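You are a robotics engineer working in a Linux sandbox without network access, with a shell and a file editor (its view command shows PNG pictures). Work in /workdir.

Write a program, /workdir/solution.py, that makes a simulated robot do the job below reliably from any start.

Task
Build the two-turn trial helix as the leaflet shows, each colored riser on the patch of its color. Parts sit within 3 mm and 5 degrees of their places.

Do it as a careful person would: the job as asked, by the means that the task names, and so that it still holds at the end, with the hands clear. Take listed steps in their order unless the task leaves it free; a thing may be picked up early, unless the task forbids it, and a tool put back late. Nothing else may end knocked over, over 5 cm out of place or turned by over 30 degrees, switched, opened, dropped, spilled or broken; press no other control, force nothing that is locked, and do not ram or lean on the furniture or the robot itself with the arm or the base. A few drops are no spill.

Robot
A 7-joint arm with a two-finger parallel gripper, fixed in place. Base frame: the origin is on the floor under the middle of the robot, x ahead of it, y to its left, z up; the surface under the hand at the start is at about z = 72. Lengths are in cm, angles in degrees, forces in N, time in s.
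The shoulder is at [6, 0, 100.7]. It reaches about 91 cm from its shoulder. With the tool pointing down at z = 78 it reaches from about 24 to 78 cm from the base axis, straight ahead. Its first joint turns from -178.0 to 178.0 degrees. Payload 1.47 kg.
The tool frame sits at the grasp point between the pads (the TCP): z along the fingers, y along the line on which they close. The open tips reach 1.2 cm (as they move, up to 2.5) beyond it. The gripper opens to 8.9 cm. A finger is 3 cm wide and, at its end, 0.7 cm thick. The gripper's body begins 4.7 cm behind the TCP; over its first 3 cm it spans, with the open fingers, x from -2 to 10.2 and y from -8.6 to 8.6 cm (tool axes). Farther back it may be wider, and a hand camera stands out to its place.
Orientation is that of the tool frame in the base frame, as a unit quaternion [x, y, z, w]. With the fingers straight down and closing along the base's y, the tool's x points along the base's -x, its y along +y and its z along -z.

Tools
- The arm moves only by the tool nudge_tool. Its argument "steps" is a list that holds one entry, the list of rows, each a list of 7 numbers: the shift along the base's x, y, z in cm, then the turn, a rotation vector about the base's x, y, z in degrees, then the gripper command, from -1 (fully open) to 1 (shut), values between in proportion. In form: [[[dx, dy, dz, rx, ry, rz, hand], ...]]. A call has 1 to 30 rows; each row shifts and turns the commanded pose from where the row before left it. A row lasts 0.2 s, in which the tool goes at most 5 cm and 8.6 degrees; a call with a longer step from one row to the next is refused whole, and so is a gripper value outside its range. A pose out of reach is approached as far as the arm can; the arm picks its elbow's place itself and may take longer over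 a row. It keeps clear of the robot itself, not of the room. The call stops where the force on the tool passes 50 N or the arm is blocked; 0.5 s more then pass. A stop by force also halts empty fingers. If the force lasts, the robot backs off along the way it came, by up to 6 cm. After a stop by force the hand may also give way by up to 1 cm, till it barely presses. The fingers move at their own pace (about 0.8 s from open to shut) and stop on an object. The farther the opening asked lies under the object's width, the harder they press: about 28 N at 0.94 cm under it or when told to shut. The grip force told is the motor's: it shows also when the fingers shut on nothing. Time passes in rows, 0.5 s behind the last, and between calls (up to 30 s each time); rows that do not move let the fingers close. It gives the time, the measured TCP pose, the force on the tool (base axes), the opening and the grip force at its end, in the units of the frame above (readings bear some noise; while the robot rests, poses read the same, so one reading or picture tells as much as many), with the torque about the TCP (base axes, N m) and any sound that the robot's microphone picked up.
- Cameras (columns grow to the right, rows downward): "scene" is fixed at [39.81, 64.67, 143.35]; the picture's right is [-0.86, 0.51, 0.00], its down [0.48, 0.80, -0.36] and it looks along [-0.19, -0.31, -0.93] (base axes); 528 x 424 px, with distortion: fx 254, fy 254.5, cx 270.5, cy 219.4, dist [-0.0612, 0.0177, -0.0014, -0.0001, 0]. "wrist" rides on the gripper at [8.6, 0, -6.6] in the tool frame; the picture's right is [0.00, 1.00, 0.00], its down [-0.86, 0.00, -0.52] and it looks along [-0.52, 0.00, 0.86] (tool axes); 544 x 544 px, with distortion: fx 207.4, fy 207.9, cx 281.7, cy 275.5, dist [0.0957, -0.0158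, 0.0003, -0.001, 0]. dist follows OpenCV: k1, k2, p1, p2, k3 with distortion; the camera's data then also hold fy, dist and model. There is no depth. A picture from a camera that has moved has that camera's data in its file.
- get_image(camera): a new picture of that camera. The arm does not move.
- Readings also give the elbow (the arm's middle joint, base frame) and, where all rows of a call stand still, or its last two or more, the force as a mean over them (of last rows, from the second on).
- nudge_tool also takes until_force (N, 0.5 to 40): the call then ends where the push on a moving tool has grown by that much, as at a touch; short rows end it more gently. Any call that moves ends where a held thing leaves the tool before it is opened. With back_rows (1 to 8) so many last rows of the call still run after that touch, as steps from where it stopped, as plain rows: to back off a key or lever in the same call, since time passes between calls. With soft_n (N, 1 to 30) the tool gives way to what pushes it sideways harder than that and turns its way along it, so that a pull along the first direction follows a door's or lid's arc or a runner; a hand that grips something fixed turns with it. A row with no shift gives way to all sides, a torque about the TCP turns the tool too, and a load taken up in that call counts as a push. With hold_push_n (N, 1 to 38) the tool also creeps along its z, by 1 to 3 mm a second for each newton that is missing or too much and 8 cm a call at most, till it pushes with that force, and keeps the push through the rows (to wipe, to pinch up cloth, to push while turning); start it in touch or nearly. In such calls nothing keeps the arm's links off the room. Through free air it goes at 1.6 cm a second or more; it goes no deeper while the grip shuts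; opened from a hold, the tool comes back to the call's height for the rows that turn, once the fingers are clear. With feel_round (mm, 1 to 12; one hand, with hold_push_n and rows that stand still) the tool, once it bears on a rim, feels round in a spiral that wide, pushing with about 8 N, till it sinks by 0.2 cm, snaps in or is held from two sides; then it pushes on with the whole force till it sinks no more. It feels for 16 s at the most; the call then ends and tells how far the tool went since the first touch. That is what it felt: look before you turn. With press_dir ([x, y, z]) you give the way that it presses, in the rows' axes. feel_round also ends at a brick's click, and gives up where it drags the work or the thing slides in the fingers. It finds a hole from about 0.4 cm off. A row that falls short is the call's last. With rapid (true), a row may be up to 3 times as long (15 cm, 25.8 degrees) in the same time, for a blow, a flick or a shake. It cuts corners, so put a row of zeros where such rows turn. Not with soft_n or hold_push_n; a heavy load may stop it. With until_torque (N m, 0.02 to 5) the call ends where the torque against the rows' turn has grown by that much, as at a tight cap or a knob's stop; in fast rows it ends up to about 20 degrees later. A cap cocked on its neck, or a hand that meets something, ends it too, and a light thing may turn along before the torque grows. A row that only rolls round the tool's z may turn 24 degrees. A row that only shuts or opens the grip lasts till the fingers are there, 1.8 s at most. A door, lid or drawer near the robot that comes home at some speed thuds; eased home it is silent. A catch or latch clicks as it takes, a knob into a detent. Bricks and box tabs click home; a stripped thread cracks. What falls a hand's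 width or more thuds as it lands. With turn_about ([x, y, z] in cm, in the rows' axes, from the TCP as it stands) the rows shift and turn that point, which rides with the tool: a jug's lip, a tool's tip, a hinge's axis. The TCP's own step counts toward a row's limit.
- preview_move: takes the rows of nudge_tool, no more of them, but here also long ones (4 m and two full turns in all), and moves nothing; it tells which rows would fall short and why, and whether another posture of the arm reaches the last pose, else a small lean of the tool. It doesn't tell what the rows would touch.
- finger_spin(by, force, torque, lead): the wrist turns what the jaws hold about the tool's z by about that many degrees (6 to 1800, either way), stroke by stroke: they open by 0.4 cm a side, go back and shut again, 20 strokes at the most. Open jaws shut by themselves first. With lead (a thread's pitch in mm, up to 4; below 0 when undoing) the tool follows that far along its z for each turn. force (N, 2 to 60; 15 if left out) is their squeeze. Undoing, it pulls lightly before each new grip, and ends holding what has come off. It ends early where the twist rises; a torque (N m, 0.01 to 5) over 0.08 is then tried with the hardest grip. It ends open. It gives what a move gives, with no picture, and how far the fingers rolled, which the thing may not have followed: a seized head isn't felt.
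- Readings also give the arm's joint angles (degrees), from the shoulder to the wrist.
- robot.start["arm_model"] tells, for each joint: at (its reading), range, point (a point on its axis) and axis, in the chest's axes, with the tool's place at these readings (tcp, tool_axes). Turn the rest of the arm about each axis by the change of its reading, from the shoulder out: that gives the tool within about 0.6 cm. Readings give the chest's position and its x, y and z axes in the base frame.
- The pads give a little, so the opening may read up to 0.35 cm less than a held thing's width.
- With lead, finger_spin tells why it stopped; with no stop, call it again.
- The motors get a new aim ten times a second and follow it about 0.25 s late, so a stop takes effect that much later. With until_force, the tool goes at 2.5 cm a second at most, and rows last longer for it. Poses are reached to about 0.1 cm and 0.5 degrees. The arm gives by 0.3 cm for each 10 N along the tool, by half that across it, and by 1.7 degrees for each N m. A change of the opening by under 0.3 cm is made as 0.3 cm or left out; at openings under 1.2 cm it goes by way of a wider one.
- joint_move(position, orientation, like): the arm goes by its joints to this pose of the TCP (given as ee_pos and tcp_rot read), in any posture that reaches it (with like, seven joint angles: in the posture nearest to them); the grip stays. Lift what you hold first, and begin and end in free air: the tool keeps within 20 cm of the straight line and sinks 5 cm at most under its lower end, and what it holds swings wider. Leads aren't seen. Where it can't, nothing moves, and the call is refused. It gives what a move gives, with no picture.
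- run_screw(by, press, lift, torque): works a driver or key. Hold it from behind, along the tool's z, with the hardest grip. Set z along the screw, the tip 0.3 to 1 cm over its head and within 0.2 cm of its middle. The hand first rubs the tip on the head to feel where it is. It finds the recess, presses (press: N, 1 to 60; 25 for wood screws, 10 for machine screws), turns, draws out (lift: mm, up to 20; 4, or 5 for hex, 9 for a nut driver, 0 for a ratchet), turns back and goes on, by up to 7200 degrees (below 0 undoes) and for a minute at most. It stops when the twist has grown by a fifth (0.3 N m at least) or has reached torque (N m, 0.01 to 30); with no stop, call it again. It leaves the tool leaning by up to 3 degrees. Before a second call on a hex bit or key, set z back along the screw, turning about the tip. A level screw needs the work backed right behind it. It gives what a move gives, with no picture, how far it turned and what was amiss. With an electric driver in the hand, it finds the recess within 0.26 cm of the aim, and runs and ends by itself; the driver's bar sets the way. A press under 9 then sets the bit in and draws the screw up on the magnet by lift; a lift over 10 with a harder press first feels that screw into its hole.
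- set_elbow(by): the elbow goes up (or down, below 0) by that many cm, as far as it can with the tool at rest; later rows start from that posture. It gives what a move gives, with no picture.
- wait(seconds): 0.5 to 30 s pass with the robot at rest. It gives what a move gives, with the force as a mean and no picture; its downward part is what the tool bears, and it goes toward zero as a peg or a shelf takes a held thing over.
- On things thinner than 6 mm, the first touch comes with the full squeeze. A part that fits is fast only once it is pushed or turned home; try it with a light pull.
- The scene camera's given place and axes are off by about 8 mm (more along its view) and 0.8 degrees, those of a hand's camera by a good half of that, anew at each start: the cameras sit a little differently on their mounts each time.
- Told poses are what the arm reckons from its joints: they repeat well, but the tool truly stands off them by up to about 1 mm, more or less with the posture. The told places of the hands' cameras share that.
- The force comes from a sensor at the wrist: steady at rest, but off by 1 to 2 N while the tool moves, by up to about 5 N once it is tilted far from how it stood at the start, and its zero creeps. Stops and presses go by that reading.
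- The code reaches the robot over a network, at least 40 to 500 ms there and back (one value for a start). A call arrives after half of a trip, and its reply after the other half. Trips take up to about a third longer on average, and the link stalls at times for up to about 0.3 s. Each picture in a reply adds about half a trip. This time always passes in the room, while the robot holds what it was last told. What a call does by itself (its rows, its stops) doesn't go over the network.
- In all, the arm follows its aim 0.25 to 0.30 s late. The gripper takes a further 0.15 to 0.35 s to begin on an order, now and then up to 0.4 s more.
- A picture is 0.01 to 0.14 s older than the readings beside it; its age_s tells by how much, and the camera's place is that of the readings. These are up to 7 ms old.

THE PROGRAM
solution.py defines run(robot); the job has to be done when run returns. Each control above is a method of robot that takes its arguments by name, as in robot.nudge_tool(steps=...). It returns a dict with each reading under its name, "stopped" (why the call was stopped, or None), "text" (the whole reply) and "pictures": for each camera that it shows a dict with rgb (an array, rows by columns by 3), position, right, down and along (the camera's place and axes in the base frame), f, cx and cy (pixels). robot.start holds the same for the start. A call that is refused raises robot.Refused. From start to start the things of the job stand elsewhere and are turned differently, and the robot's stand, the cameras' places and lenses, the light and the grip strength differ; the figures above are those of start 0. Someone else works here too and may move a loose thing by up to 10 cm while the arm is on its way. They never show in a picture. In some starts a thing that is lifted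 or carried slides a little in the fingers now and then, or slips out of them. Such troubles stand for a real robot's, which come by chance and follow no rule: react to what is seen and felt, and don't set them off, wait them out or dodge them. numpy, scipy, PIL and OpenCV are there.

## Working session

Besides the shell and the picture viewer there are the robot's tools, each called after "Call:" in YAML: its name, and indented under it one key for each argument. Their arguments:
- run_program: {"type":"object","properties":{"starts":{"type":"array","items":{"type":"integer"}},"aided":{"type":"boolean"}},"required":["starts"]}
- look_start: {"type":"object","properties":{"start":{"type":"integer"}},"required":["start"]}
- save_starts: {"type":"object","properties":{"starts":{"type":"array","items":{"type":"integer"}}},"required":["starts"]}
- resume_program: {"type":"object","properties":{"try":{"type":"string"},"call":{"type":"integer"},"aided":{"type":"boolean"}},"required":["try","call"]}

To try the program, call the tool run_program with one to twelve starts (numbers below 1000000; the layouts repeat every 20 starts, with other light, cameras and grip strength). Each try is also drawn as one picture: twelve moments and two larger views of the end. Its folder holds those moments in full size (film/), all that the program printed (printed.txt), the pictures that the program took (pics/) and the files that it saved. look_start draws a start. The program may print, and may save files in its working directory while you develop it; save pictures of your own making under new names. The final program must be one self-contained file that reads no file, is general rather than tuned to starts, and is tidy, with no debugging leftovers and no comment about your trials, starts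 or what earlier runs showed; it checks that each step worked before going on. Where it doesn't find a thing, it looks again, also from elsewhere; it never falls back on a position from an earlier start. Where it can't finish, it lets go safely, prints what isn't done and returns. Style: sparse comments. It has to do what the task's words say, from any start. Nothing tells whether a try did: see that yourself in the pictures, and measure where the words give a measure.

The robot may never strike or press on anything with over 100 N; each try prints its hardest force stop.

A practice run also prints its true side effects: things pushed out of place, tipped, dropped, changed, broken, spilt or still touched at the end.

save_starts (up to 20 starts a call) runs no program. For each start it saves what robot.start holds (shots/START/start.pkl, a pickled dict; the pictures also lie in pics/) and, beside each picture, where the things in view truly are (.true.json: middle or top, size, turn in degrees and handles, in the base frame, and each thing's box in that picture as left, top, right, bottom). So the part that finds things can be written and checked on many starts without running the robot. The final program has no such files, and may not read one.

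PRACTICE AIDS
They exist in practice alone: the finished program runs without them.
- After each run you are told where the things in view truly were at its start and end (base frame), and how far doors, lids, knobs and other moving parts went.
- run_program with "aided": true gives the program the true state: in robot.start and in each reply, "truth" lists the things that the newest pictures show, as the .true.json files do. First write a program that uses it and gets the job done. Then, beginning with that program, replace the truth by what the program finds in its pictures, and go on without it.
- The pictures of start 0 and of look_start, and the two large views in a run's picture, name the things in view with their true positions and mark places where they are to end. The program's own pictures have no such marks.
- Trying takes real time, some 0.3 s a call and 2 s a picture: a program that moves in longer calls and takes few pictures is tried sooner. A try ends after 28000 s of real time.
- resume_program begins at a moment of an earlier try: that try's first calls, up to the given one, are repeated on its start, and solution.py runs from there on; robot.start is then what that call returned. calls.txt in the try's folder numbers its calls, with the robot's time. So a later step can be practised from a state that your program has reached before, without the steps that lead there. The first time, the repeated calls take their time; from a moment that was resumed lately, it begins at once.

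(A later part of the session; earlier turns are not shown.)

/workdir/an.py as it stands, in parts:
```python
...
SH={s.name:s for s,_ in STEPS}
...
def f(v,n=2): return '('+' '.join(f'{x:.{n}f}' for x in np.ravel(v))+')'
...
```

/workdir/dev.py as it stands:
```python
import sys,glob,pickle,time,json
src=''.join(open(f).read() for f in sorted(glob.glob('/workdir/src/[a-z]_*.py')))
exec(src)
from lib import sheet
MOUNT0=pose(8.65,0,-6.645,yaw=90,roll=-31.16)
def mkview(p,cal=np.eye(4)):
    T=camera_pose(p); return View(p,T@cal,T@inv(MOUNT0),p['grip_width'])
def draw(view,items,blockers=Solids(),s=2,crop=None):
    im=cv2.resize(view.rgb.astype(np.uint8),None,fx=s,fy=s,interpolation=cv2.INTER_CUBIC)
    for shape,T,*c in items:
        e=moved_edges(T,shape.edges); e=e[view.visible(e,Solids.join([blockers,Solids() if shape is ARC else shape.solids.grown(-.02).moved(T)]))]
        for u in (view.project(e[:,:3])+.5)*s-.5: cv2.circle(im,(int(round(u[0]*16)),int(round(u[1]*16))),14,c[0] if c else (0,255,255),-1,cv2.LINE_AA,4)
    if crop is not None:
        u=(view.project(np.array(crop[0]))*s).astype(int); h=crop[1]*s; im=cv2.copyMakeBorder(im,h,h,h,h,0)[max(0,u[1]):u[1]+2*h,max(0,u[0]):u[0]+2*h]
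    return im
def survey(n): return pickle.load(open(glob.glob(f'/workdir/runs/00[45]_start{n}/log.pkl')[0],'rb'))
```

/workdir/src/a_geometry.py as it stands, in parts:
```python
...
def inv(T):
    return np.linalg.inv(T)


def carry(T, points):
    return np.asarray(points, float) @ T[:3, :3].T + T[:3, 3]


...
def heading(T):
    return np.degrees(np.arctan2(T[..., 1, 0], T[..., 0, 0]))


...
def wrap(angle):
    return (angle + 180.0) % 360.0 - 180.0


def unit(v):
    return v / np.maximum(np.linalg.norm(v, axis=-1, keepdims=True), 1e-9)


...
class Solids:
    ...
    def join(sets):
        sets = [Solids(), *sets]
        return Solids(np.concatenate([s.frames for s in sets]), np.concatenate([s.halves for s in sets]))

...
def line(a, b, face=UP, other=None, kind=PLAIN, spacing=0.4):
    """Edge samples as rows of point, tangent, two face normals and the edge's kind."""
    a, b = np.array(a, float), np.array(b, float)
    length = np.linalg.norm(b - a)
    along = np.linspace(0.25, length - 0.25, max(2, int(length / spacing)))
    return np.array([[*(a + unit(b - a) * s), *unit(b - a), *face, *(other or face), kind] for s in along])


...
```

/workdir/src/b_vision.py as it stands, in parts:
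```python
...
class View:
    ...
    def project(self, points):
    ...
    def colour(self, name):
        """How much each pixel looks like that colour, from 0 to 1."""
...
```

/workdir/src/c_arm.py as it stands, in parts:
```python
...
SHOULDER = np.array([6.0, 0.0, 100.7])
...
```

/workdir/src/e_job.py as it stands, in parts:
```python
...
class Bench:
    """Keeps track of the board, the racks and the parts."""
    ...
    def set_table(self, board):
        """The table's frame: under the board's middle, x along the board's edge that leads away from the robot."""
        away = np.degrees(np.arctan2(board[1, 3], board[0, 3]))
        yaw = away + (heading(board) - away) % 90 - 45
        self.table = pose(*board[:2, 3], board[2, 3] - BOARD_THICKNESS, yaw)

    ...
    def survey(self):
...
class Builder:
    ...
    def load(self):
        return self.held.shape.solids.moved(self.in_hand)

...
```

```bash
cd /workdir && cat src/e_job.py; cat mk.sh dbg.py exp_drop.py
```

```text
# ---------------------------------------------------------------- what is on the table

FOUND, GONE = 0.5, 0.36


class Part:
    """A part that has been seen; `home` is its place in the board's frame once it is built in."""

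    def __init__(self, shape, at):
        self.shape, self.at, self.home = shape, at, None

    @property
    def solids(self):
        return self.shape.solids.moved(self.at)

    @property
    def middle(self):
        return carry(self.at, (0, 0, self.shape.top))


class Bench:
    """Keeps track of the board, the racks and the parts."""

    def __init__(self, arm):
        self.arm, self.board, self.parts, self.slots = arm, None, [], []
        self.table = pose(z=TABLE_Z)

    def loose(self, shape=None):
        return [p for p in self.parts if p.home is None and shape in (None, p.shape)]

    def built(self):
        return [p for p in self.parts if p.home is not None]

    def missing(self, shape):
        return sum(s is shape for s, _ in STEPS) - sum(p.shape is shape for p in self.parts)

    def solids(self, *without):
        return Solids.join([p.solids for p in self.parts if p not in without])

    def obstacles(self, *without):
        table = Solids.box((-150, 150), (-150, 150), (-3, 0)).moved(self.table)
        board = Solids() if self.board is None else BOARD.solids.moved(self.board)
        return Solids.join([table, board, self.solids(*without), *[RACK_SLOT.moved(T) for T in self.slots]])

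    def look_down(self, x, y, turn=0.0, height=19.0, tilt=8.0):
        """A picture with the camera over a point of the table's frame."""
        self.arm.asked = FULL_OPENING
        tool = self.table @ pose(x, y, height, turn + 180) @ DOWN @ pose(pitch=tilt) @ pose(x=-8.6)
        self.arm.travel(within_reach(tool, 30), self.obstacles())
        return self.arm.look()

    def set_table(self, board):
        """The table's frame: under the board's middle, x along the board's edge that leads away from the robot."""
        away = np.degrees(np.arctan2(board[1, 3], board[0, 3]))
        yaw = away + (heading(board) - away) % 90 - 45
        self.table = pose(*board[:2, 3], board[2, 3] - BOARD_THICKNESS, yaw)

    def find_board(self, views):
        """Finds the board, and from it how the wrist camera truly sits."""
        level = TABLE_Z + BOARD_THICKNESS
        for turn in (-50, 50, 0, None):
            frame = pose(*self.arm.at[:2, 3], level)
            for rough in itertools.islice(propose(BOARD, views, frame, (60, 60)), 1):
                self.set_table(rough)
                near = [self.look_down(2, 0, -90, 14, 0), self.look_down(0, 0, 90, 14, 25),
                        self.look_down(4, 0, 0, 12, 15), self.look_down(6, 4, 0, 20, -10)]
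                for guess in itertools.islice(propose(BOARD, near, pose(*rough[:3, 3]), (12, 12)), 1):
                    if self.calibrate(guess, near):
                        return near
            if turn is not None:
                self.table = pose(z=TABLE_Z, yaw=azimuth(self.arm.at) + turn)
                views = [*views, self.look_down(50, 0, height=29)]
        raise Setback("the baseboard was not found")

    def calibrate(self, guess, views):
        def place(x, view):
            return view.camera @ inv(twist(x[6:])) @ inv(view.camera) @ guess @ twist(x[:6])

        spread = (1, 1, 0.5, 0.3, 0.3, 3, 0.5, 0.5, 0.5, 0.7, 0.7, 0.7)
        x, score, _ = fit(BOARD.edges, views, place, spread, lambda T, view: self.solids(), 0, (14, 10, 7))
        if score < FOUND:
            return False
        self.board = levelled(guess @ twist(x[:6]))
        self.set_table(self.board)
        self.arm.mount_error = self.arm.mount_error @ twist(x[6:])
        for view in views:
            view.camera = view.camera @ twist(x[6:])
        return True

    def discover(self, views, centre, extent):
        """Adds the missing parts that the views show around a point of the table's frame."""
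        for shape in [*RISERS, ARCH, ARC, BUMPER, FEEDER]:
            if not self.missing(shape):
                continue
            rest = 1.1 if shape is ARC else BOARD_THICKNESS if shape in RISERS else 0.4
            guesses = propose(shape, views, self.table @ pose(*centre, rest), extent)
            fresh = (guess for guess in guesses if not self.taken(shape, guess))
            for guess in itertools.islice(fresh, self.missing(shape) + 12):
                near = best_views(views, carry(guess, (0, 0, shape.top)), 4)
                found = settle(shape, guess, near, self.solids().near(guess[:3, 3], 15)) if near else None
                if found and found.score > FOUND and found.count > 70 and not self.taken(shape, found.at):
                    self.parts.append(Part(shape, found.at))
                if not self.missing(shape):
                    break

    def taken(self, shape, at, *without):
        return self.solids(*without).clearance(carry(at, [(0, 0, shape.top - 0.25)])) < 0.4

    def survey(self):
        spots = [(-9, y) for y in (0, -20, -40)] + [(11, y) for y in (-38, -19, 0, 19, 38)] + [(-9, 40), (-9, 20)]
        views = [self.look_down(*spot) for spot in spots]
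        self.discover(views, (-2, 0), (28, 58))
        arcs = [levelled(p.at) for p in self.loose(ARC)]
        for A, B in itertools.permutations(arcs, 2):
            x, y, _ = (inv(A) @ B)[:3, 3]
            if abs(y) < 1 and abs(abs(x) - RACK_PITCH) < 1 and all(gap(A, slot) > 3 for slot in self.slots):
                self.slots.append(raised(A, self.table[2, 3] + 1.2 - A[2, 3]))

    def search(self, point):
        """Looks for the missing parts around a point."""
        x, y, _ = carry(inv(self.table), point)
        views = [self.look_down(x + dx, y + dy, tilt=np.clip(16 - 2 * dx, 0, 32))
                 for dx, dy in ((0, 0), (-8, -6), (2, -10), (10, 0), (2, 10), (-8, 6))]
        self.discover(views, (x, y), (16, 16))

    def review(self, views, held=None):
        """Forgets the loose parts that the views don't show in their places, and gives them."""
        gone = []
        for part in self.loose():
            distance, others = np.linalg.norm(part.middle - views[-1].camera[:3, 3]), self.solids(part)
            if part is not held and distance < 27:
                found = track(part.shape, part.at, views, others, (0.15, 0.15, 0.05, 0.7, 0.7, 1.5), 8)
                score = found.score * tint(part.shape, found.at, views, others)
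                if found.count > 0.6 * len(part.shape.edges):
                    if score < GONE:
                        gone.append(part)
                    elif score > 0.7 and distance < 21:
                        part.at = found.at
        self.parts = [p for p in self.parts if p not in gone]
        return gone

    def align(self, views, point):
        """Fits the board with what is built on it, by the edges around a point."""
        members = [Part(BOARD, self.board), *self.built()]
        edges = np.concatenate([moved_edges(p.at, p.shape.edges) for p in members])
        edges = edges[np.linalg.norm(edges[:, :2] - point[:2], axis=1) < 22]
        pivot, blockers = pose(*point), self.solids().grown(-0.03)

        def place(x, view=None):
            return pivot @ twist(x) @ inv(pivot)

        x, score, count = fit(edges, views, place, (0.2, 0.2, 0.1, 0.03, 0.03, 0.5), lambda T, view: blockers, 12)
        if score > GONE:
            self.shift(levelled(place(x) @ self.board) @ inv(self.board))
        return score > GONE

    def shift(self, motion):
        self.board = motion @ self.board
        for part in self.built():
            part.at = motion @ part.at


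# ---------------------------------------------------------------- building

class Builder:
    def __init__(self, robot):
        self.arm = Arm(robot)
        self.bench = Bench(self.arm)
        self.held = self.hold = self.in_hand = self.origin = None

    def prepare(self, pictures):
        views = [View(pictures["scene"], camera_pose(pictures["scene"])), self.arm.view_of(pictures["wrist"])]
        self.bench.find_board(views)
        self.bench.survey()

    def select(self, number):
        """The loose part that suits a step best; arcs are shared out so that the far ones stay reachable."""
        bench = self.bench
        shape, home = STEPS[number]
        if not bench.loose(shape):
            bench.survey()
        parts = bench.loose(shape)
        if not parts:
            raise Setback(f"no loose {shape.name} was found")
        plans = [choose_hold(shape, p.at, bench.board @ home, bench.obstacles(p)) for p in parts]
        costs = [plan[0] if plan else 100.0 for plan in plans]
        if shape is ARC:
            later = [bench.board @ place for s, place in STEPS[number + 1:] if s is ARC]
            table = [costs] + [[min(hold_costs(ARC, p.at, goal).min(), 50) for p in parts] for goal in later]
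            return parts[linear_sum_assignment(np.array(table[:len(parts)]))[1][0]]
        return parts[int(np.argmin(costs))]

    def plan(self, part, goal):
        plan = choose_hold(part.shape, part.at, goal, self.bench.obstacles(part))
        if plan is None:
            raise Setback(f"there is no way to hold the {part.shape.name}")
        return plan[1:]

    def inspect(self, part, tool):
        """Measures a part from two places over a pose of the tool, and checks what lies around it."""
        arm, bench, views = self.arm, self.bench, []
        arm.asked = FULL_OPENING
        for over in (raised(tool @ pose(x=-5), 7), raised(tool, 6)):
            arm.travel(within_reach(over), bench.obstacles())
            views.append(arm.look())
        found = settle(part.shape, part.at, views, bench.solids(part))
        if found.score < FOUND or bench.taken(part.shape, found.at, part):
            bench.parts.remove(part)
            bench.search(part.middle)
            raise Setback(f"the {part.shape.name} is no longer in its place")
        part.at = found.at
        gone = [p for p in bench.review(views, part) if gap(p.at, part.at) < 24]
        if gone:
            bench.search(gone[0].middle)
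            raise Setback(f"the {gone[0].shape.name} is no longer in its place")

    def pick(self, part, hold):
        arm = self.arm
        tool = part.at @ hold.tool
        if not close(arm.at, raised(tool, 6), 3.5, 25):
            self.inspect(part, tool)
            tool = part.at @ hold.tool
        arm.asked = opening = crowding(tool, hold.width, self.bench.obstacles())[1]
        arm.move(within_reach(raised(tool, 5)))
        arm.move(raised(tool, 3))
        if not arm.feel(tool, 0.3, 4):
            if gap(arm.at, tool) > 0.55:
                arm.move(raised(arm.at, 5))
                raise Setback(f"the fingers met something at the {part.shape.name}")
            arm.move(raised(arm.at, 0.15))
        arm.grip(max(0.0, hold.width - 1.3))
        if abs(arm.opening + 0.1 - hold.width) > 0.45:
            arm.grip(opening)
            arm.move(raised(arm.at, 5))
            raise Setback(f"the fingers missed the {part.shape.name}")
        self.held, self.hold, self.in_hand = part, hold, inv(arm.at) @ part.at
        self.origin, arm.gripped = arm.at, arm.opening
        arm.move(raised(arm.at, 2.5))

    @property
    def load(self):
        return self.held.shape.solids.moved(self.in_hand)

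    def see_held(self):
        """A picture in which the held part is measured anew."""
        part, view = self.held, self.arm.look()
        found = track_in_hand(part.shape, view.tool @ self.in_hand, view)
        if found.score < GONE:
            raise Setback(f"the {part.shape.name} is not in the fingers as it should be")
        part.at, self.in_hand = found.at, inv(view.tool) @ found.at
        return view

    def seat_of(self, shape, home, views):
        """Where a part's holes meet the pins that are to take them, as these truly stand."""
        bench = self.bench
        holes = carry(home, shape.holes)
        pins = carry(bench.board, holes)
        stands = [p for p in bench.built() if p.shape is ARCH or p.shape in RISERS]
        for hole, pin in zip(holes, pins):
            if hole[2] > 0.1:
                stand = min(stands, key=lambda p: np.linalg.norm(carry(p.home, (0, 0, p.shape.top)) - hole))
                found = track(stand.shape, stand.at, views, bench.solids(stand), (0.04, 0.04, 0.01, 0.1, 0.1, 0.5))
                at = found.at if found.score > FOUND else stand.at
                pin[:2] = carry(at @ inv(stand.home), hole)[:2]
        seat = bench.board @ home
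        if len(pins) == 2:
            (ax, ay), (bx, by) = np.diff(carry(seat, shape.holes), axis=0)[0, :2], np.diff(pins, axis=0)[0, :2]
            seat = seat @ pose(yaw=np.degrees(np.arctan2(ax * by - ay * bx, ax * bx + ay * by)))
        return pose(*(pins - carry(seat, shape.holes)).mean(0)) @ seat

    def hover(self, home, height):
        """Brings the held part to a height over its pins and looks until it is in line; gives its seat."""
        arm, part = self.arm, self.held
        for _ in range(4):
            view = self.see_held()
            if not self.bench.align([view], (self.bench.board @ home)[:3, 3]):
                raise Setback("the baseboard is not where it was")
            seat = self.seat_of(part.shape, home, [view])
            above = raised(seat, height)
            off = carry(above, part.shape.holes) - carry(part.at, part.shape.holes)
            if np.abs(off[:, :2]).max() < 0.25 and np.abs(off[:, 2]).max() < 0.3 and lean(part.at) < 3:
                return seat
            level = raised(above, max(0.0, -off[:, 2].max()))
            tool = above @ inv(self.in_hand)
            arm.glide(straight(arm.at, level @ inv(self.in_hand)) + straight(level @ inv(self.in_hand), tool))
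        raise Setback(f"the {part.shape.name} could not be brought in line")

    def insert(self, home):
        arm, bench, part = self.arm, self.bench, self.held
        pin = part.shape.pin
        arm.travel(raised(bench.board @ home, pin + 2.5) @ inv(self.in_hand), bench.obstacles(part), self.load)
        for _ in range(3):
            seat = self.hover(home, pin + 0.45)
            tool = seat @ inv(self.in_hand)
            arm.move(raised(tool, pin + 0.3))
            arm.feel(raised(tool, -0.2), 0.1, 5)
            if arm.at[2, 3] - tool[2, 3] > 0.25:
                arm.feel_round()
            self.see_held()
            if carry(inv(seat) @ part.at, part.shape.holes)[:, 2].sum() - part.shape.holes[:, 2].sum() < 0.45:
                return seat
            arm.move(raised(arm.at, tool[2, 3] + pin + 0.7 - arm.at[2, 3]))
        raise Setback(f"the {part.shape.name} does not go onto its pins")

    def put_back(self):
        arm = self.arm
        arm.move(within_reach(raised(arm.at, 2)))
        arm.travel(raised(self.origin, 3), self.bench.obstacles(self.held), self.load)
        arm.feel(raised(self.origin, -0.3), 0.2, 4)
        self.release()

    def recover(self):
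        """Frees the hand after a setback and finds a part that has slipped out."""
        if self.arm.gripped:
            with contextlib.suppress(Setback):
                self.put_back()
        if self.held and not self.arm.gripped:
            part, self.held = self.held, None
            self.bench.parts.remove(part)
            self.arm.move(within_reach(raised(self.arm.at, 4)))
            self.bench.search(carry(self.arm.at, self.in_hand[:3, 3]))

    def release(self):
        self.arm.grip(crowding(self.arm.at, self.hold.width, self.bench.obstacles(self.held))[1])
        self.held.at = self.arm.at @ self.in_hand
        self.held = None
        self.arm.move(within_reach(raised(self.arm.at, 6)))

    def confirm(self, part, home, seat):
        """Checks in a picture that the part sits in its place, and counts it as built."""
        bench = self.bench
        self.arm.grip(FULL_OPENING)
        view = self.arm.look()
        part.at, before = seat, bench.board
        bench.align([view], seat[:3, 3])
        part.at = bench.board @ inv(before) @ seat
        found = track(part.shape, part.at, [view], bench.solids(part), (0.05, 0.05, 0.05, 0.5, 0.5, 1))
        if found.score < 0.75:
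            found = best(found, track(part.shape, part.at, [view], bench.solids(part), (0.2, 0.2, 0.2, 1, 1, 2), 12))
        off = inv(bench.board @ home) @ found.at
        if found.score < FOUND or np.linalg.norm(off[:3, 3]) > 0.3 or max(lean(off), abs(heading(off))) > 4.5:
            part.at = found.at
            raise Setback(f"the {part.shape.name} does not sit in its place")
        part.at, part.home = raised(levelled(found.at), -off[2, 3]), home

    def build(self, number):
        part, home = self.select(number), STEPS[number][1]
        self.inspect(part, part.at @ self.plan(part, self.bench.board @ home)[0].tool)
        hold, turn = self.plan(part, self.bench.board @ home)
        self.pick(part, hold)
        seat = self.insert(home @ turn)
        self.release()
        self.confirm(part, home @ turn, seat)


def run(robot):
    builder = Builder(robot)
    builder.prepare(robot.start["pictures"])
    for number in range(len(STEPS)):
        for _ in range(5):
            try:
                builder.recover()
                builder.build(number)
                break
            except Setback as setback:
                print(f"step {number + 1}: {setback}")
        else:
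            return
#!/bin/sh
cd /workdir
if [ "$1" = final ]; then cat src/[a-z]_*.py > solution.py; else cat src/[a-z]_*.py dbg.py > solution.py; fi
python3 -c "import ast;exec(open('solution.py').read())" && wc -l solution.py


# ================= dev only
import pickle as _pk, time as _tm, traceback as _tb
_LOG=[]; _SN=[]; _ST={'calls':0,'t':0,'t0':_tm.time()}
def _log(*a): _LOG.append(f"[{_ST['calls']:3d} {_ST['t']:5.0f}s] "+' '.join(str(x) for x in a))
def _f(v,n=2): return '('+' '.join(f'{x:.{n}f}' for x in np.ravel(v))+')'
def _d(A,B):
    D=inv(A)@B; return _f(D[:3,3])+_f(Rotation.from_matrix(D[:3,:3]).as_rotvec(degrees=True),1)
class _Spy:
    def __init__(s,r): s.r=r; s.start=r.start; s.Refused=r.Refused
    def nudge_tool(s,**k):
        r=s.r.nudge_tool(**k); _ST['calls']+=1; _ST['t']=r.get('time',0)
        if r['stopped'] or 'feel_round' in k or 'heard' in r['text'] or 'sound' in r['text']:
            _log('   nudge',len(k['steps'][0]),'F',_f(r['ft_force'],1),'w',r['grip_width'],'z',r['ee_pos'][2],(r['stopped'] or '').replace('the force on the tool changed by as much as was asked','touch').split('; the comm')[0][:110],r.get('sound',''))
        _SN.append(('nudge',_ST['calls'],k,{a:b for a,b in r.items() if a!='pictures'}))
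        return r
    def get_image(s,**k):
        r=s.r.get_image(**k); _ST['calls']+=1
        b=_ST['b']
        _SN.append(('look',_ST['calls'],dict(cam=k['camera'],truth=r.get('truth'),board=b.bench.board,table=b.bench.table,slots=list(b.bench.slots),parts=[(p.shape.name,p.at,p.home,p is b.held) for p in b.bench.parts],in_hand=b.in_hand,mount=b.arm.mount,err=b.arm.mount_error,opening=b.arm.opening)))
        return r
    def __getattr__(s,n):
        f=getattr(s.r,n)
        def g(**k):
            r=f(**k); _ST['calls']+=1; _SN.append((n,_ST['calls'],k,{a:b for a,b in r.items() if a!='pictures'}))
            if r['stopped']: _log('   ',n,r['stopped'])
            return r
        return g
def _wrap(owner,name,after=None,before=None):
    f=getattr(owner,name) if not isinstance(owner,dict) else owner[name]
    def g(*a,**k):
        c=before(*a,**k) if before else None
        try: r=f(*a,**k)
        except Setback as e:
            if not hasattr(e,'seen'): e.seen=1; _log('!!!',name,e)
            raise
        if after: after(r,c,*a,**k)
        return r
    if isinstance(owner,dict): owner[name]=g
    else: setattr(owner,name,g)
_G=globals()
_wrap(Builder,'__init__',lambda r,c,s,*a:_ST.update(b=s))
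_wrap(Builder,'build',None,lambda s,n:_log('=== step',n,STEPS[n][0].name))
_wrap(Bench,'calibrate',lambda r,c,s,*a:_log('calibrate',r,_d(np.eye(4),s.arm.mount_error),'board',_f(s.board[:3,3]) if r else ''))
_wrap(Bench,'discover',lambda r,c,s,*a:_log('discover: missing',[x.name for x in dict(STEPS) if s.missing(x)]))
_wrap(Bench,'review',lambda r,c,s,*a:r and _log('  review gone',[(p.shape.name,_f(p.at[:3,3],1)) for p in r]))
_wrap(Bench,'align',lambda r,c,s,v,p:_log('  align',r,_f(carry(s.board@inv(c),p)-p),'%.2f'%(wrap(heading(s.board)-heading(c)))),lambda s,*a:s.board)
_wrap(_G,'settle',lambda r,c,*a,**k:_ST.update(settle=r))
_wrap(Builder,'inspect',lambda r,c,s,part,t:_log('  inspect %.2f'%_ST['settle'].score,_d(c,part.at),'lean %.1f'%lean(part.at),'at',_f(part.at[:3,3],1)),lambda s,part,t:part.at)
_wrap(Builder,'pick',None,lambda s,part,h:_log('  hold %.1f'%h.cost,_f(carry(h.tool,(0,0,tip_reach(h.width))),1),'tilt %.0f'%lean(h.tool@DOWN),'w',h.width))
_wrap(Builder,'pick',lambda r,c,s,*a:_log('  picked w',s.arm.opening))
_wrap(_G,'track_in_hand',lambda r,c,shape,g,v:_log('  in hand %.2f/%d'%(r.score,r.count),_d(g,r.at)))
_wrap(Builder,'seat_of',lambda r,c,s,shape,home,v:_log('  seat vs nominal',_d(s.bench.board@home,r),'| part vs seat',_d(r,s.held.at) if s.held else ''))
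_wrap(Builder,'insert',lambda r,c,s,home:_log('  inserted',_d(r,s.arm.at@s.in_hand)))
def _conf(r,c,s,part,home,seat): _log('  confirm',_d(s.bench.board@home,_ST['last'].at),'%.2f/%d'%(_ST['last'].score,_ST['last'].count))
_wrap(_G,'track',lambda r,c,*a,**k:_ST.update(last=r))
_wrap(Builder,'confirm',_conf)
_wrap(Builder,'put_back',None,lambda s:_log('  put back'))
_wrap(Bench,'search',None,lambda s,p:_log('  search',_f(p,1)))
for _n in ('hover','see_held','select','release','recover'): _wrap(Builder,_n)
_run=run
def run(robot):
    try: _run(_Spy(robot))
    except Exception: _log(_tb.format_exc()); print(_tb.format_exc()[-600:])
    finally:
        _log('real',round(_tm.time()-_ST['t0']),'cpu',round(_tm.process_time()))
        open('dbg.txt','w').write('\n'.join(_LOG)+'\n'); _pk.dump(_SN,open('dbg.pkl','wb'))

def _drops(robot):
    builder=Builder(robot); arm,bench=builder.arm,builder.bench
    builder.prepare(robot.start["pictures"])
    rng=np.random.default_rng(int(abs(bench.board[0,3])*1000)); first=int(rng.choice([0,4,8,13]))
    first={0:0,1:8,2:13,3:0}[int(np.argmin([abs(bench.board[0,3]-x) for x in (42.8,38.6,43.9,0)]))]
    _log('first',first)
    for n in range(len(STEPS)):
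        try:
            builder.recover()
            if n<first: builder.build(n); continue
            part,home=builder.select(n),STEPS[n][1]
            builder.inspect(part,part.at@builder.plan(part,bench.board@home)[0].tool)
            hold,turn=builder.plan(part,bench.board@home); builder.pick(part,hold)
            goal=raised(bench.board@home@turn,part.shape.pin+2.5)@inv(builder.in_hand)
            g0=arm.glide; way=[]
            at0=arm.at
            def fake(p): way.extend(p); arm.at=p[-1]
            arm.glide=fake; s0=arm.straighten; arm.straighten=lambda:None
            arm.travel(goal,bench.obstacles(part),builder.load); arm.glide=g0; arm.straighten=s0; arm.at=at0
            d=np.cumsum([gap(a,b) for a,b in zip([at0]+way,way)]); k=max(3,int(np.searchsorted(d,d[-1]*rng.uniform(.15,.95))))
            arm.follow(way[:k-2]); arm.gripped=None; arm.asked=hold.width+1.5; arm.follow(way[k-2:k+1]); arm.grip(FULL_OPENING)
            part.at=arm.at@builder.in_hand; builder.held=None; point=part.at[:3,3]
            _log('DROP',n,part.shape.name,_f(point,1))
            _SN.append(('drop',_ST['calls'],part.shape.name,part.at))
            bench.parts.remove(part); arm.move(within_reach(raised(arm.at,3)))
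            n0=len(bench.parts); bench.search(point)
            for p in bench.parts[n0:]: p.home=np.eye(4); _log('  found',p.shape.name,_f(p.at[:3,3],1),'lean %.0f'%lean(p.at))
            if len(bench.parts)==n0:
                part.at=pose(*point[:2],73.5,heading(part.at)); part.home=np.eye(4); bench.parts.append(part)
        except Setback as e: _log('setback',e)
_run=_drops
```

View /workdir/v/drops.png

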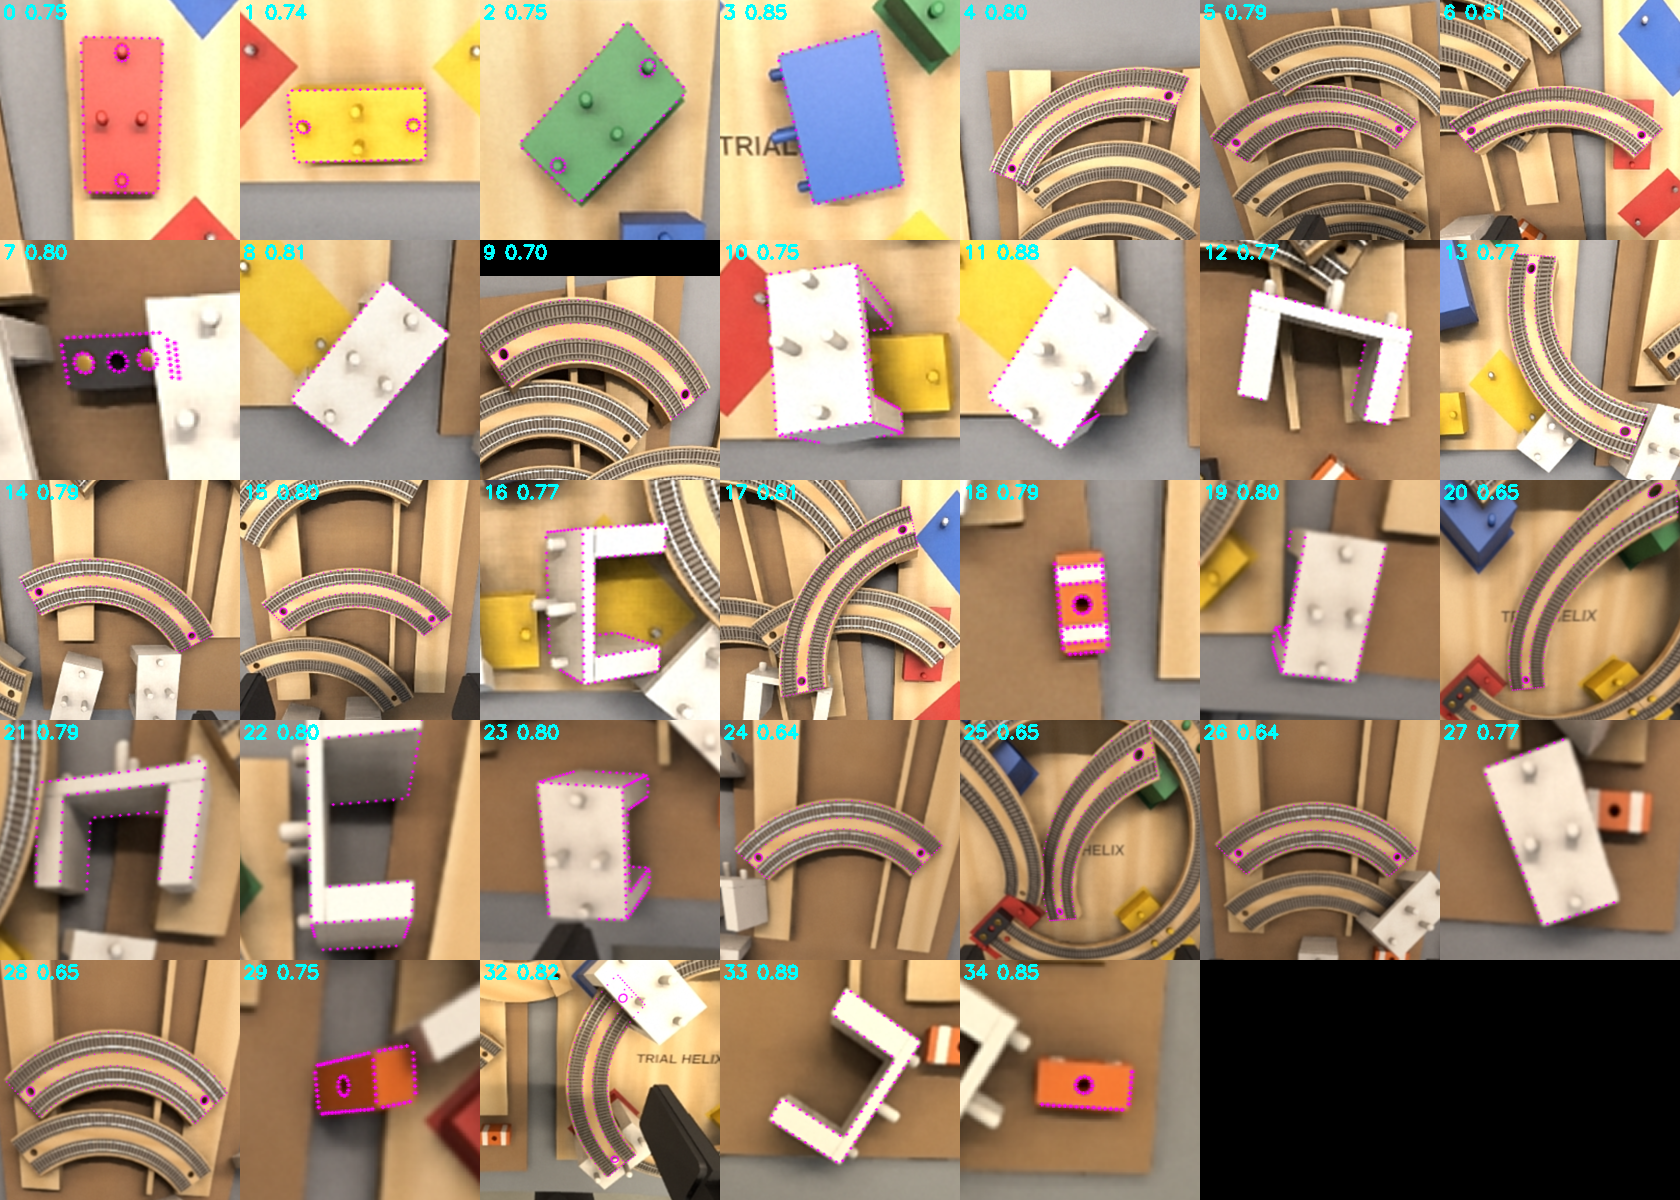

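```bash
cd /workdir && cat t_plan.py an.py; ls shots | head -30; ls runs; python3 - <<'E'
import cv2,numpy as np
ims=[cv2.imread(f'shots/{k}/pics/000_scene.png') for k in (0,9,11,16,3,17)]
cv2.imwrite('v/a.png',np.vstack([np.hstack(ims[:3]),np.hstack(ims[3:])]))
E
```

```text
from dev import *
cals=pickle.load(open('cals.pkl','rb'))
out={}
for n in map(int,sys.argv[1:]):
    L=survey(n); cal,B=cals[n]; V=[mkview(p,cal) for p in L]
    b=Bench(None); b.board=levelled(B); b.set_table(b.board); it=iter(V); b.look_down=lambda *a:next(it)
    t0=time.time(); b.survey(); t1=time.time()
    out[n]=(b.board,[(p.shape.name,p.at) for p in b.parts],b.slots)
    J=Builder.__new__(Builder); J.bench=b; txt=[]
    miss=[s.name for s in dict(STEPS) if b.missing(s)]
    for k,(shape,home) in enumerate(STEPS):
        if not b.loose(shape): txt.append('--'); continue
        p=J.select(k); plan=choose_hold(shape,p.at,b.board@home,b.obstacles(p))
        txt.append(shape.name[:2]+('%.1f'%plan[0] if plan else 'XXX')); p.at=b.board@home; p.home=home
    print(n,round(heading(b.table)),miss,len(b.slots),round(t1-t0),round(time.time()-t1),' '.join(txt),flush=True)
pickle.dump(out,open(f'det{sys.argv[1]}.pkl','wb'))
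from dev import *
from lib import load
import os
def rundir(r): return glob.glob(f'/workdir/runs/{r}*')[0]
def snaps(r): return pickle.load(open(rundir(r)+'/dbg.pkl','rb'))
def pic(r,c,S=None):
    S=S or snaps(r); k=[x[1] for x in S if x[0]=='look'].index(c)
    fs=sorted((f for f in glob.glob(rundir(r)+'/pics/*.png') if '/000_' not in f),key=lambda f:int(os.path.basename(f).split('_')[0]))
    return load(fs[k])
SH={s.name:s for s,_ in STEPS}
def viewat(r,c,S=None):
    S=S or snaps(r); s=[x for x in S if x[0]=='look' and x[1]==c][0][2]; p=pic(r,c,S); T=camera_pose(p)
    return View(p,T@s['err'],T@inv(s['mount']),s['opening']),s
def f(v,n=2): return '('+' '.join(f'{x:.{n}f}' for x in np.ravel(v))+')'
def dd(A,B):
    D=inv(A)@B; return f(D[:3,3])+f(Rotation.from_matrix(D[:3,:3]).as_rotvec(degrees=True),1)
0
1
10
11
12
13
14
15
16
17
18
19
2
3
4
5
6
7
8
9
002_start0
003_start0
004_start0
004_start1
004_start2
004_start3
004_start4
004_start5
004_start6
004_start7
004_start8
004_start9
005_start10
005_start11
005_start12
005_start13
005_start14
005_start15
005_start16
005_start17
005_start18
005_start19
006_start0
007_start0
008_start0
009_start0
010_start0
011_start0
012_start0
012_start1
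012_start2
013_start0
013_start1
013_start2
```

View /workdir/v/a.png

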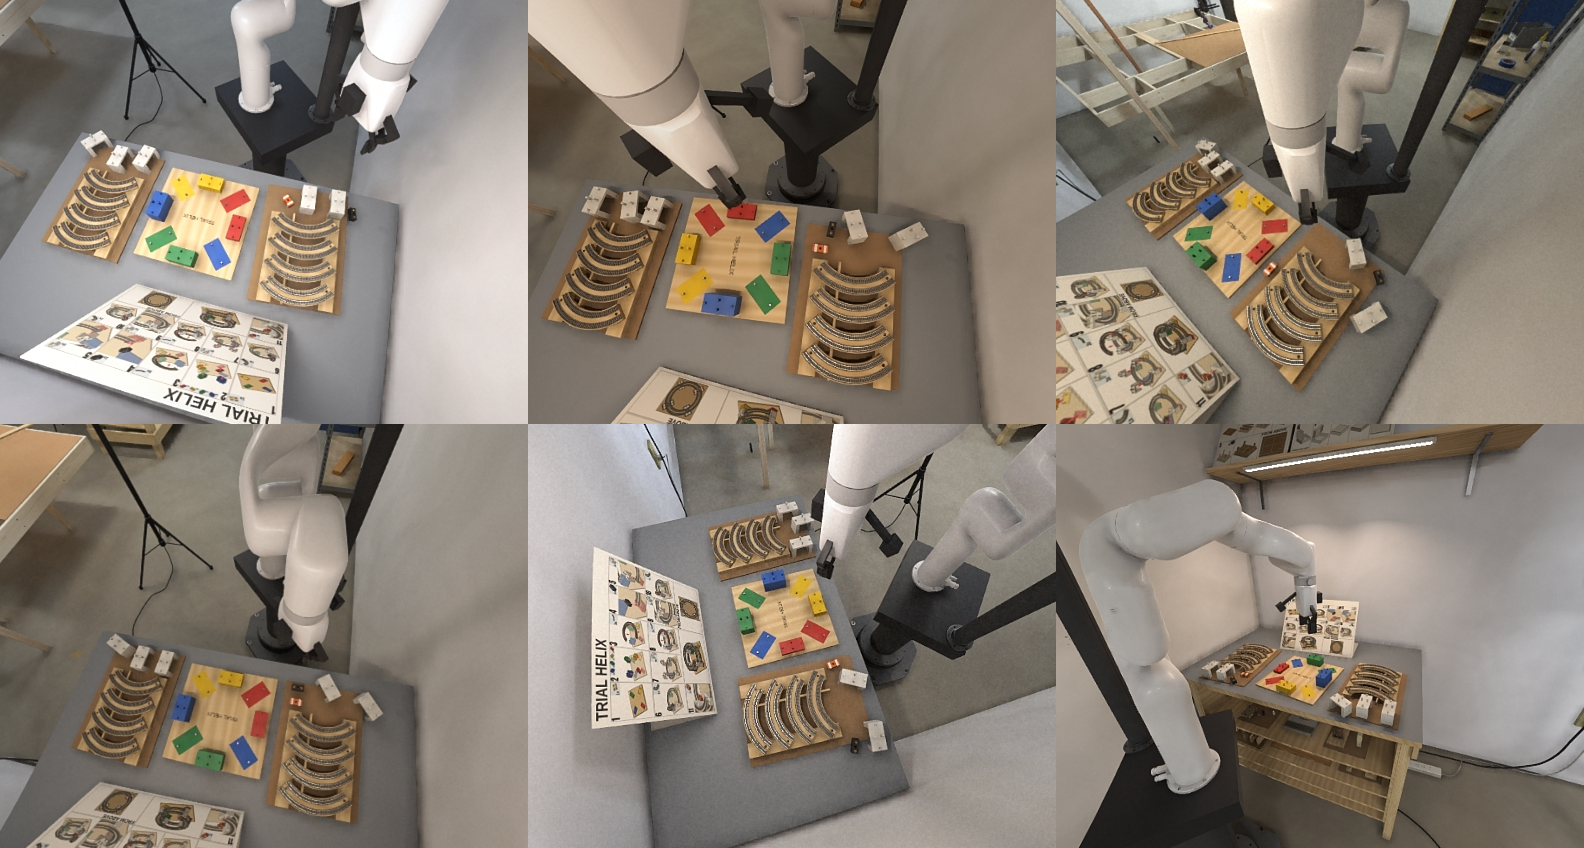

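```bash
cd /workdir && cat dev.py; cat > t_a.py <<'E'
from an import *
D={**pickle.load(open('det0.pkl','rb')),**pickle.load(open('det10.pkl','rb'))}
for n,(B,parts,slots) in sorted(D.items()):
    b=Bench(None); b.set_table(B); I=inv(b.table)
    s=sorted([(I@T) for T in slots],key=lambda T:(T[1,3]>0,T[0,3]))
    L=[T for T in s if T[1,3]<0]; R=[T for T in s if T[1,3]>0]
    print(n,'sh',f(carry(I,SHOULDER)[:2],0),*[f'{len(X)}:'+f([X[0][0,3],X[0][1,3],heading(X[0]),X[-1][0,3]],0) for X in (L,R)],' '.join(nm[0]+f((I@T)[:2,3],0) for nm,T in parts if nm[:2] in('ar','fe','tr')))
E
python3 t_a.py; python3 -c "
import pickle
s=pickle.load(open('/workdir/shots/0/start.pkl','rb'));print(s['arm_model'])"; cat shots/0/pics/000_scene.true.json | head -c 1500
```

```text
import sys,glob,pickle,time,json
src=''.join(open(f).read() for f in sorted(glob.glob('/workdir/src/[a-z]_*.py')))
exec(src)
from lib import sheet
MOUNT0=pose(8.65,0,-6.645,yaw=90,roll=-31.16)
def mkview(p,cal=np.eye(4)):
    T=camera_pose(p); return View(p,T@cal,T@inv(MOUNT0),p['grip_width'])
def draw(view,items,blockers=Solids(),s=2,crop=None):
    im=cv2.resize(view.rgb.astype(np.uint8),None,fx=s,fy=s,interpolation=cv2.INTER_CUBIC)
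    for shape,T,*c in items:
        e=moved_edges(T,shape.edges); e=e[view.visible(e,Solids.join([blockers,Solids() if shape is ARC else shape.solids.grown(-.02).moved(T)]))]
        for u in (view.project(e[:,:3])+.5)*s-.5: cv2.circle(im,(int(round(u[0]*16)),int(round(u[1]*16))),14,c[0] if c else (0,255,255),-1,cv2.LINE_AA,4)
    if crop is not None:
        u=(view.project(np.array(crop[0]))*s).astype(int); h=crop[1]*s; im=cv2.copyMakeBorder(im,h,h,h,h,0)[max(0,u[1]):u[1]+2*h,max(0,u[0]):u[0]+2*h]
    return im
def survey(n): return pickle.load(open(glob.glob(f'/workdir/runs/00[45]_start{n}/log.pkl')[0],'rb'))
0 sh (-48 4) 4:(-2 -31 0 16) 4:(-4 30 5 15) a(-12 -31) a(-14 -23) a(-14 38) a(-13 30) a(-15 -42) t(-12 24) f(-13 43)
1 sh (-47 2) 4:(-4 -30 -7 14) 4:(0 29 -3 18) a(-14 -29) a(-13 -21) a(-10 30) a(-15 -38) a(-12 36) t(-8 21) f(-13 22)
2 sh (-48 7) 4:(-3 -29 -1 15) 4:(-2 31 -1 16) a(-13 -21) a(-14 -33) a(-14 -41) a(-15 33) a(-11 46) t(-10 22) f(-15 26)
3 sh (-53 -0) 4:(-2 -31 2 16) 4:(-2 30 -3 17) a(-12 -40) a(-13 -23) a(-14 26) a(-16 -33) a(28 -13) t(-10 20) f(-9 44)
4 sh (-46 15) 4:(-2 -31 -1 16) 4:(-2 29 -2 16) a(-12 30) a(-12 -22) a(-11 38) a(-13 -29) a(-15 -39) t(-10 21) f(-14 45)
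5 sh (-47 2) 4:(-3 -30 -2 16) 4:(-0 30 -2 18) a(-15 -32) a(-8 38) a(-14 -21) a(-16 -41) a(6 45) t(-8 22) f(-14 43)
6 sh (-48 15) 4:(-4 -30 -1 15) 4:(-2 30 -1 16) a(-12 30) a(-13 -30) a(-14 -22) a(-14 -38) a(-13 40) t(-10 18) f(-17 18)
7 sh (-54 4) 4:(-2 -29 2 16) 4:(-4 32 2 14) a(-12 -21) a(-11 -39) a(-14 -29) a(-7 48) a(-17 44) t(-12 24) f(-15 34)
8 sh (-52 12) 4:(-8 -29 -1 10) 4:(-7 31 -1 11) a(-17 31) a(-18 -28) a(-18 -37) a(-17 40) a(-20 -20) t(-15 23) f(-13 47)
9 sh (-53 8) 4:(1 -31 -4 19) 4:(5 29 -3 23) a(-9 -29) a(-9 -22) a(-10 -39) a(-9 29) a(-9 43) t(-4 21) f(-9 24)
10 sh (-53 10) 4:(-2 -29 0 16) 4:(-3 30 -2 15) a(-13 30) a(-12 -21) a(-12 -29) a(-17 21) a(-16 -38) t(-12 22) f(-8 46)
11 sh (-53 5) 4:(-2 -30 -0 16) 4:(-4 30 -1 14) a(-12 -30) a(-12 -21) a(-16 -38) a(-16 34) a(26 5) t(2 18) f(-15 43)
12 sh (-46 12) 4:(-3 -30 -3 15) 4:(1 30 -1 19) a(-12 -21) a(-13 -38) a(-15 -30) a(-11 38) a(3 45) t(-7 21) f(-15 25)
13 sh (-48 1) 4:(-1 -34 10 17) 3:(-4 32 3 8) a(-11 -36) a(-12 -30) a(-14 31) a(-14 -43) a(-16 39) t(-12 20) f(-16 23)
14 sh (-57 10) 4:(-10 -29 1 8) 4:(-12 31 2 7) a(-22 31) a(-20 -21) a(-23 -29) a(-22 -39) a(-24 43) t(-19 15) f(-14 45)
15 sh (-47 -4) 4:(-3 -30 -3 15) 4:(-0 30 -2 18) a(-13 -30) a(-13 -38) a(-13 -23) a(-10 30) a(-12 42) t(-9 22) f(-13 22)
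16 sh (-58 5) 4:(-3 -30 -1 16) 4:(-1 30 0 18) a(-12 -30) a(-12 -22) a(-15 -39) a(-14 30) a(-11 42) t(-8 21) f(-13 21)
17 sh (-53 -1) 4:(1 -32 4 19) 4:(-6 33 11 12) a(-9 -32) a(-16 31) a(-12 -25) a(-8 -41) a(-17 39) t(-12 23) f(-18 24)
18 sh (-47 12) 4:(-3 -29 -2 15) 4:(-1 33 -2 17) a(-13 -20) a(-11 33) a(-16 -30) a(-17 -41) a(-14 43) t(-9 25) f(-14 25)
19 sh (-48 -5) 4:(-1 -29 1 17) 4:(-3 31 1 15) a(-11 -29) a(-11 -38) a(-15 -22) a(-13 31) a(-17 41) t(-8 17) f(-8 46)
{'at': [89.51, -9.5, 0.31, 119.56, 0.05, 69.96, -90.3], 'range': [[-175.0, 175.0], [-116.0, 118.0], [-175.0, 175.0], [-3.0, 181.0], [-175.0, 175.0], [-95.0, 178.0], [-175.0, 175.0]], 'point': [[6.0, 0.0, 0.0], [6.0, 0.0, 0.0], [5.96, -4.84, 28.9], [5.97, 0.34, 29.76], [6.09, 35.17, 25.3], [6.09, 35.17, 25.3], [6.12, 42.77, 15.6]], 'axis': [[0.0, 0.0, 1.0], [-1.0, 0.0085, 0.0], [-0.0014, -0.1651, 0.9863], [-1.0, 0.0032, -0.0009], [0.0033, 0.9394, -0.3429], [-1.0, 0.0035, 0.0], [0.0, -0.0002, -1.0]], 'slides': [False, False, False, False, False, False, False], 'tcp': [6.12, 42.77, 0.62], 'tool_axes': [[-1.0, -0.0017, 0.0], [-0.0017, 1.0, -0.0002], [0.0, -0.0002, -1.0]]}
{"time_s": 0.0, "things": [{"name": "helix baseboard", "centre": [42.8, 31.0, 72.8], "size": [29.0, 29.0, 1.7], "yaw": -45.0, "tilt": 0, "foot_top_z": [72.0, 73.7], "box": [133, 167, 260, 281]}, {"name": "red riser", "centre": [34.7, 39.1, 74.3], "size": [7.3, 4.0, 2.8], "yaw": 45.0, "tilt": 0, "foot_top_z": [72.9, 75.7], "box": [225, 214, 247, 242]}, {"name": "yellow riser", "centre": [34.7, 22.9, 74.8], "size": [7.3, 4.0, 3.9], "yaw": -45.0, "tilt": 0, "foot_top_z": [72.9, 76.8], "box": [197, 173, 225, 194]}, {"name": "green riser", "centre": [51.4, 39.4, 75.4], "size": [7.3, 4.0, 5.0], "yaw": -45.0, "tilt": 0, "foot_top_z": [72.9, 77.9], "box":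 [164, 244, 199, 268]}, {"name": "blue riser", "centre": [50.9, 22.8, 75.9], "size": [7.3, 4.0, 6.1], "yaw": 45.0, "tilt": 0, "foot_top_z": [72.9, 79.0], "box": [145, 191, 174, 222]}, {"name": "arch riser", "centre": [6.0, 48.1, 75.5], "size": [7.3, 4.0, 5.8], "yaw": 50.0, "tilt": 0, "foot_top_z": [72.6, 78.4], "box": [327, 189, 346, 219]}, {"name": "arch riser", "centre": [12.5, 42.6, 75.5], "size": [7.3, 4.0, 5.8], "yaw": 50.0, "tilt": 0, "foot_top_z": [72.6, 78.4], "box": [298, 184, 318, 215]}, {"name": "arch riser", "centre": [48.7, 5.0, 75.5], "size": [7.3, 4.0, 5.8], "yaw": 39.0, "tilt": 0, "foot_top_z": [72.6, 78.4], "box": [132, 144, 160, 175]}, {"name": "arch riser", "centre": [55.9, 0.7, 75.5], "size": [7.3, 4.0, 5.8], "yaw": 45.0, "tilt": 0, "foot_top_z": [72.6, 78.4], "box": [106, 145, 135, 174]}, {"name": "arch riser", "
```

```bash
cd /workdir && cat > t_a.py <<'E'
from an import *
D={**pickle.load(open('det0.pkl','rb')),**pickle.load(open('det10.pkl','rb'))}
names=set()
for n,(B,parts,slots) in sorted(D.items()):
    b=Bench(None); b.set_table(B); I=inv(b.table)
    th=json.load(open(f'shots/{n}/pics/000_scene.true.json'))['things']
    o=[t for t in th if t['name'] not in SH and 'baseb' not in t['name']]
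    print(n,[(t['name'],f(carry(I,t['centre']),0),t['size'],round(wrap(t['yaw']-heading(b.table))),t['tilt']) for t in o],[f(carry(I,t['centre'])[:2],0) for t in th if t['name']=='arch riser' and abs(carry(I,t['centre'])[1])>43])
E
python3 t_a.py
```

```text
0 [] []
1 [] []
2 [] ['(-10 47)']
3 [] []
4 [] []
5 [] ['(6 45)']
6 [] []
7 [] ['(-7 48)', '(-17 44)']
8 [] []
9 [] ['(-9 43)']
10 [] []
11 [] ['(-5 45)']
12 [] ['(4 45)']
13 [] ['(-14 -43)']
14 [] []
15 [] []
16 [] []
17 [] []
18 [] []
19 [] []
```

```bash
cd /workdir && cat > t_a.py <<'E'
from an import *
D={**pickle.load(open('det0.pkl','rb')),**pickle.load(open('det10.pkl','rb'))}
cals=pickle.load(open('cals.pkl','rb')); out=[]
for n in (0,3,9,11,14,8,16,17):
    B,parts,slots=D[n]
    b=Bench(None); b.set_table(B); V=[mkview(p,cals[n][0]) for p in survey(n)]
    c=.16; X,Y=np.meshgrid(np.arange(36,-32,-c),np.arange(64,-64,-c),indexing='ij')
    P=carry(b.table,np.stack([X,Y,0*X+.3],-1)); bw=np.zeros(X.shape); im=np.zeros((*X.shape,3),np.uint8)
    for v in V:
        px=v.project(P).astype(np.float32); ok=np.isfinite(cv2.remap(v.colour('wood'),px,None,1,borderValue=float('nan')))
        w=unit(v.camera[:3,3]-P)[...,2]*ok; m=w>bw; im[m]=cv2.remap(v.rgb,px,None,1)[m]; bw[m]=w[m]
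    def pp(p): q=carry(inv(b.table),p); return int((64-q[1])/c),int((36-q[0])/c)
    for T in slots:
        k=[pp(carry(T,(x,y,0))) for x,y in ((-14.2,-12.2),(2.3,-12.2),(2.3,12.2),(-14.2,12.2))]; cv2.polylines(im,[np.array(k)],1,(0,255,255))
    for x in (20,25,30): cv2.line(im,(0,int((36-x)/c)),(800,int((36-x)/c)),(255,0,0))
    cv2.putText(im,str(n),(5,25),0,.9,(255,255,0),2); out.append(im)
cv2.imwrite('v/a.png',np.vstack([np.hstack(out[i:i+2]) for i in range(0,8,2)])[...,::-1])
E
python3 t_a.py
```

```text
(no output)
```

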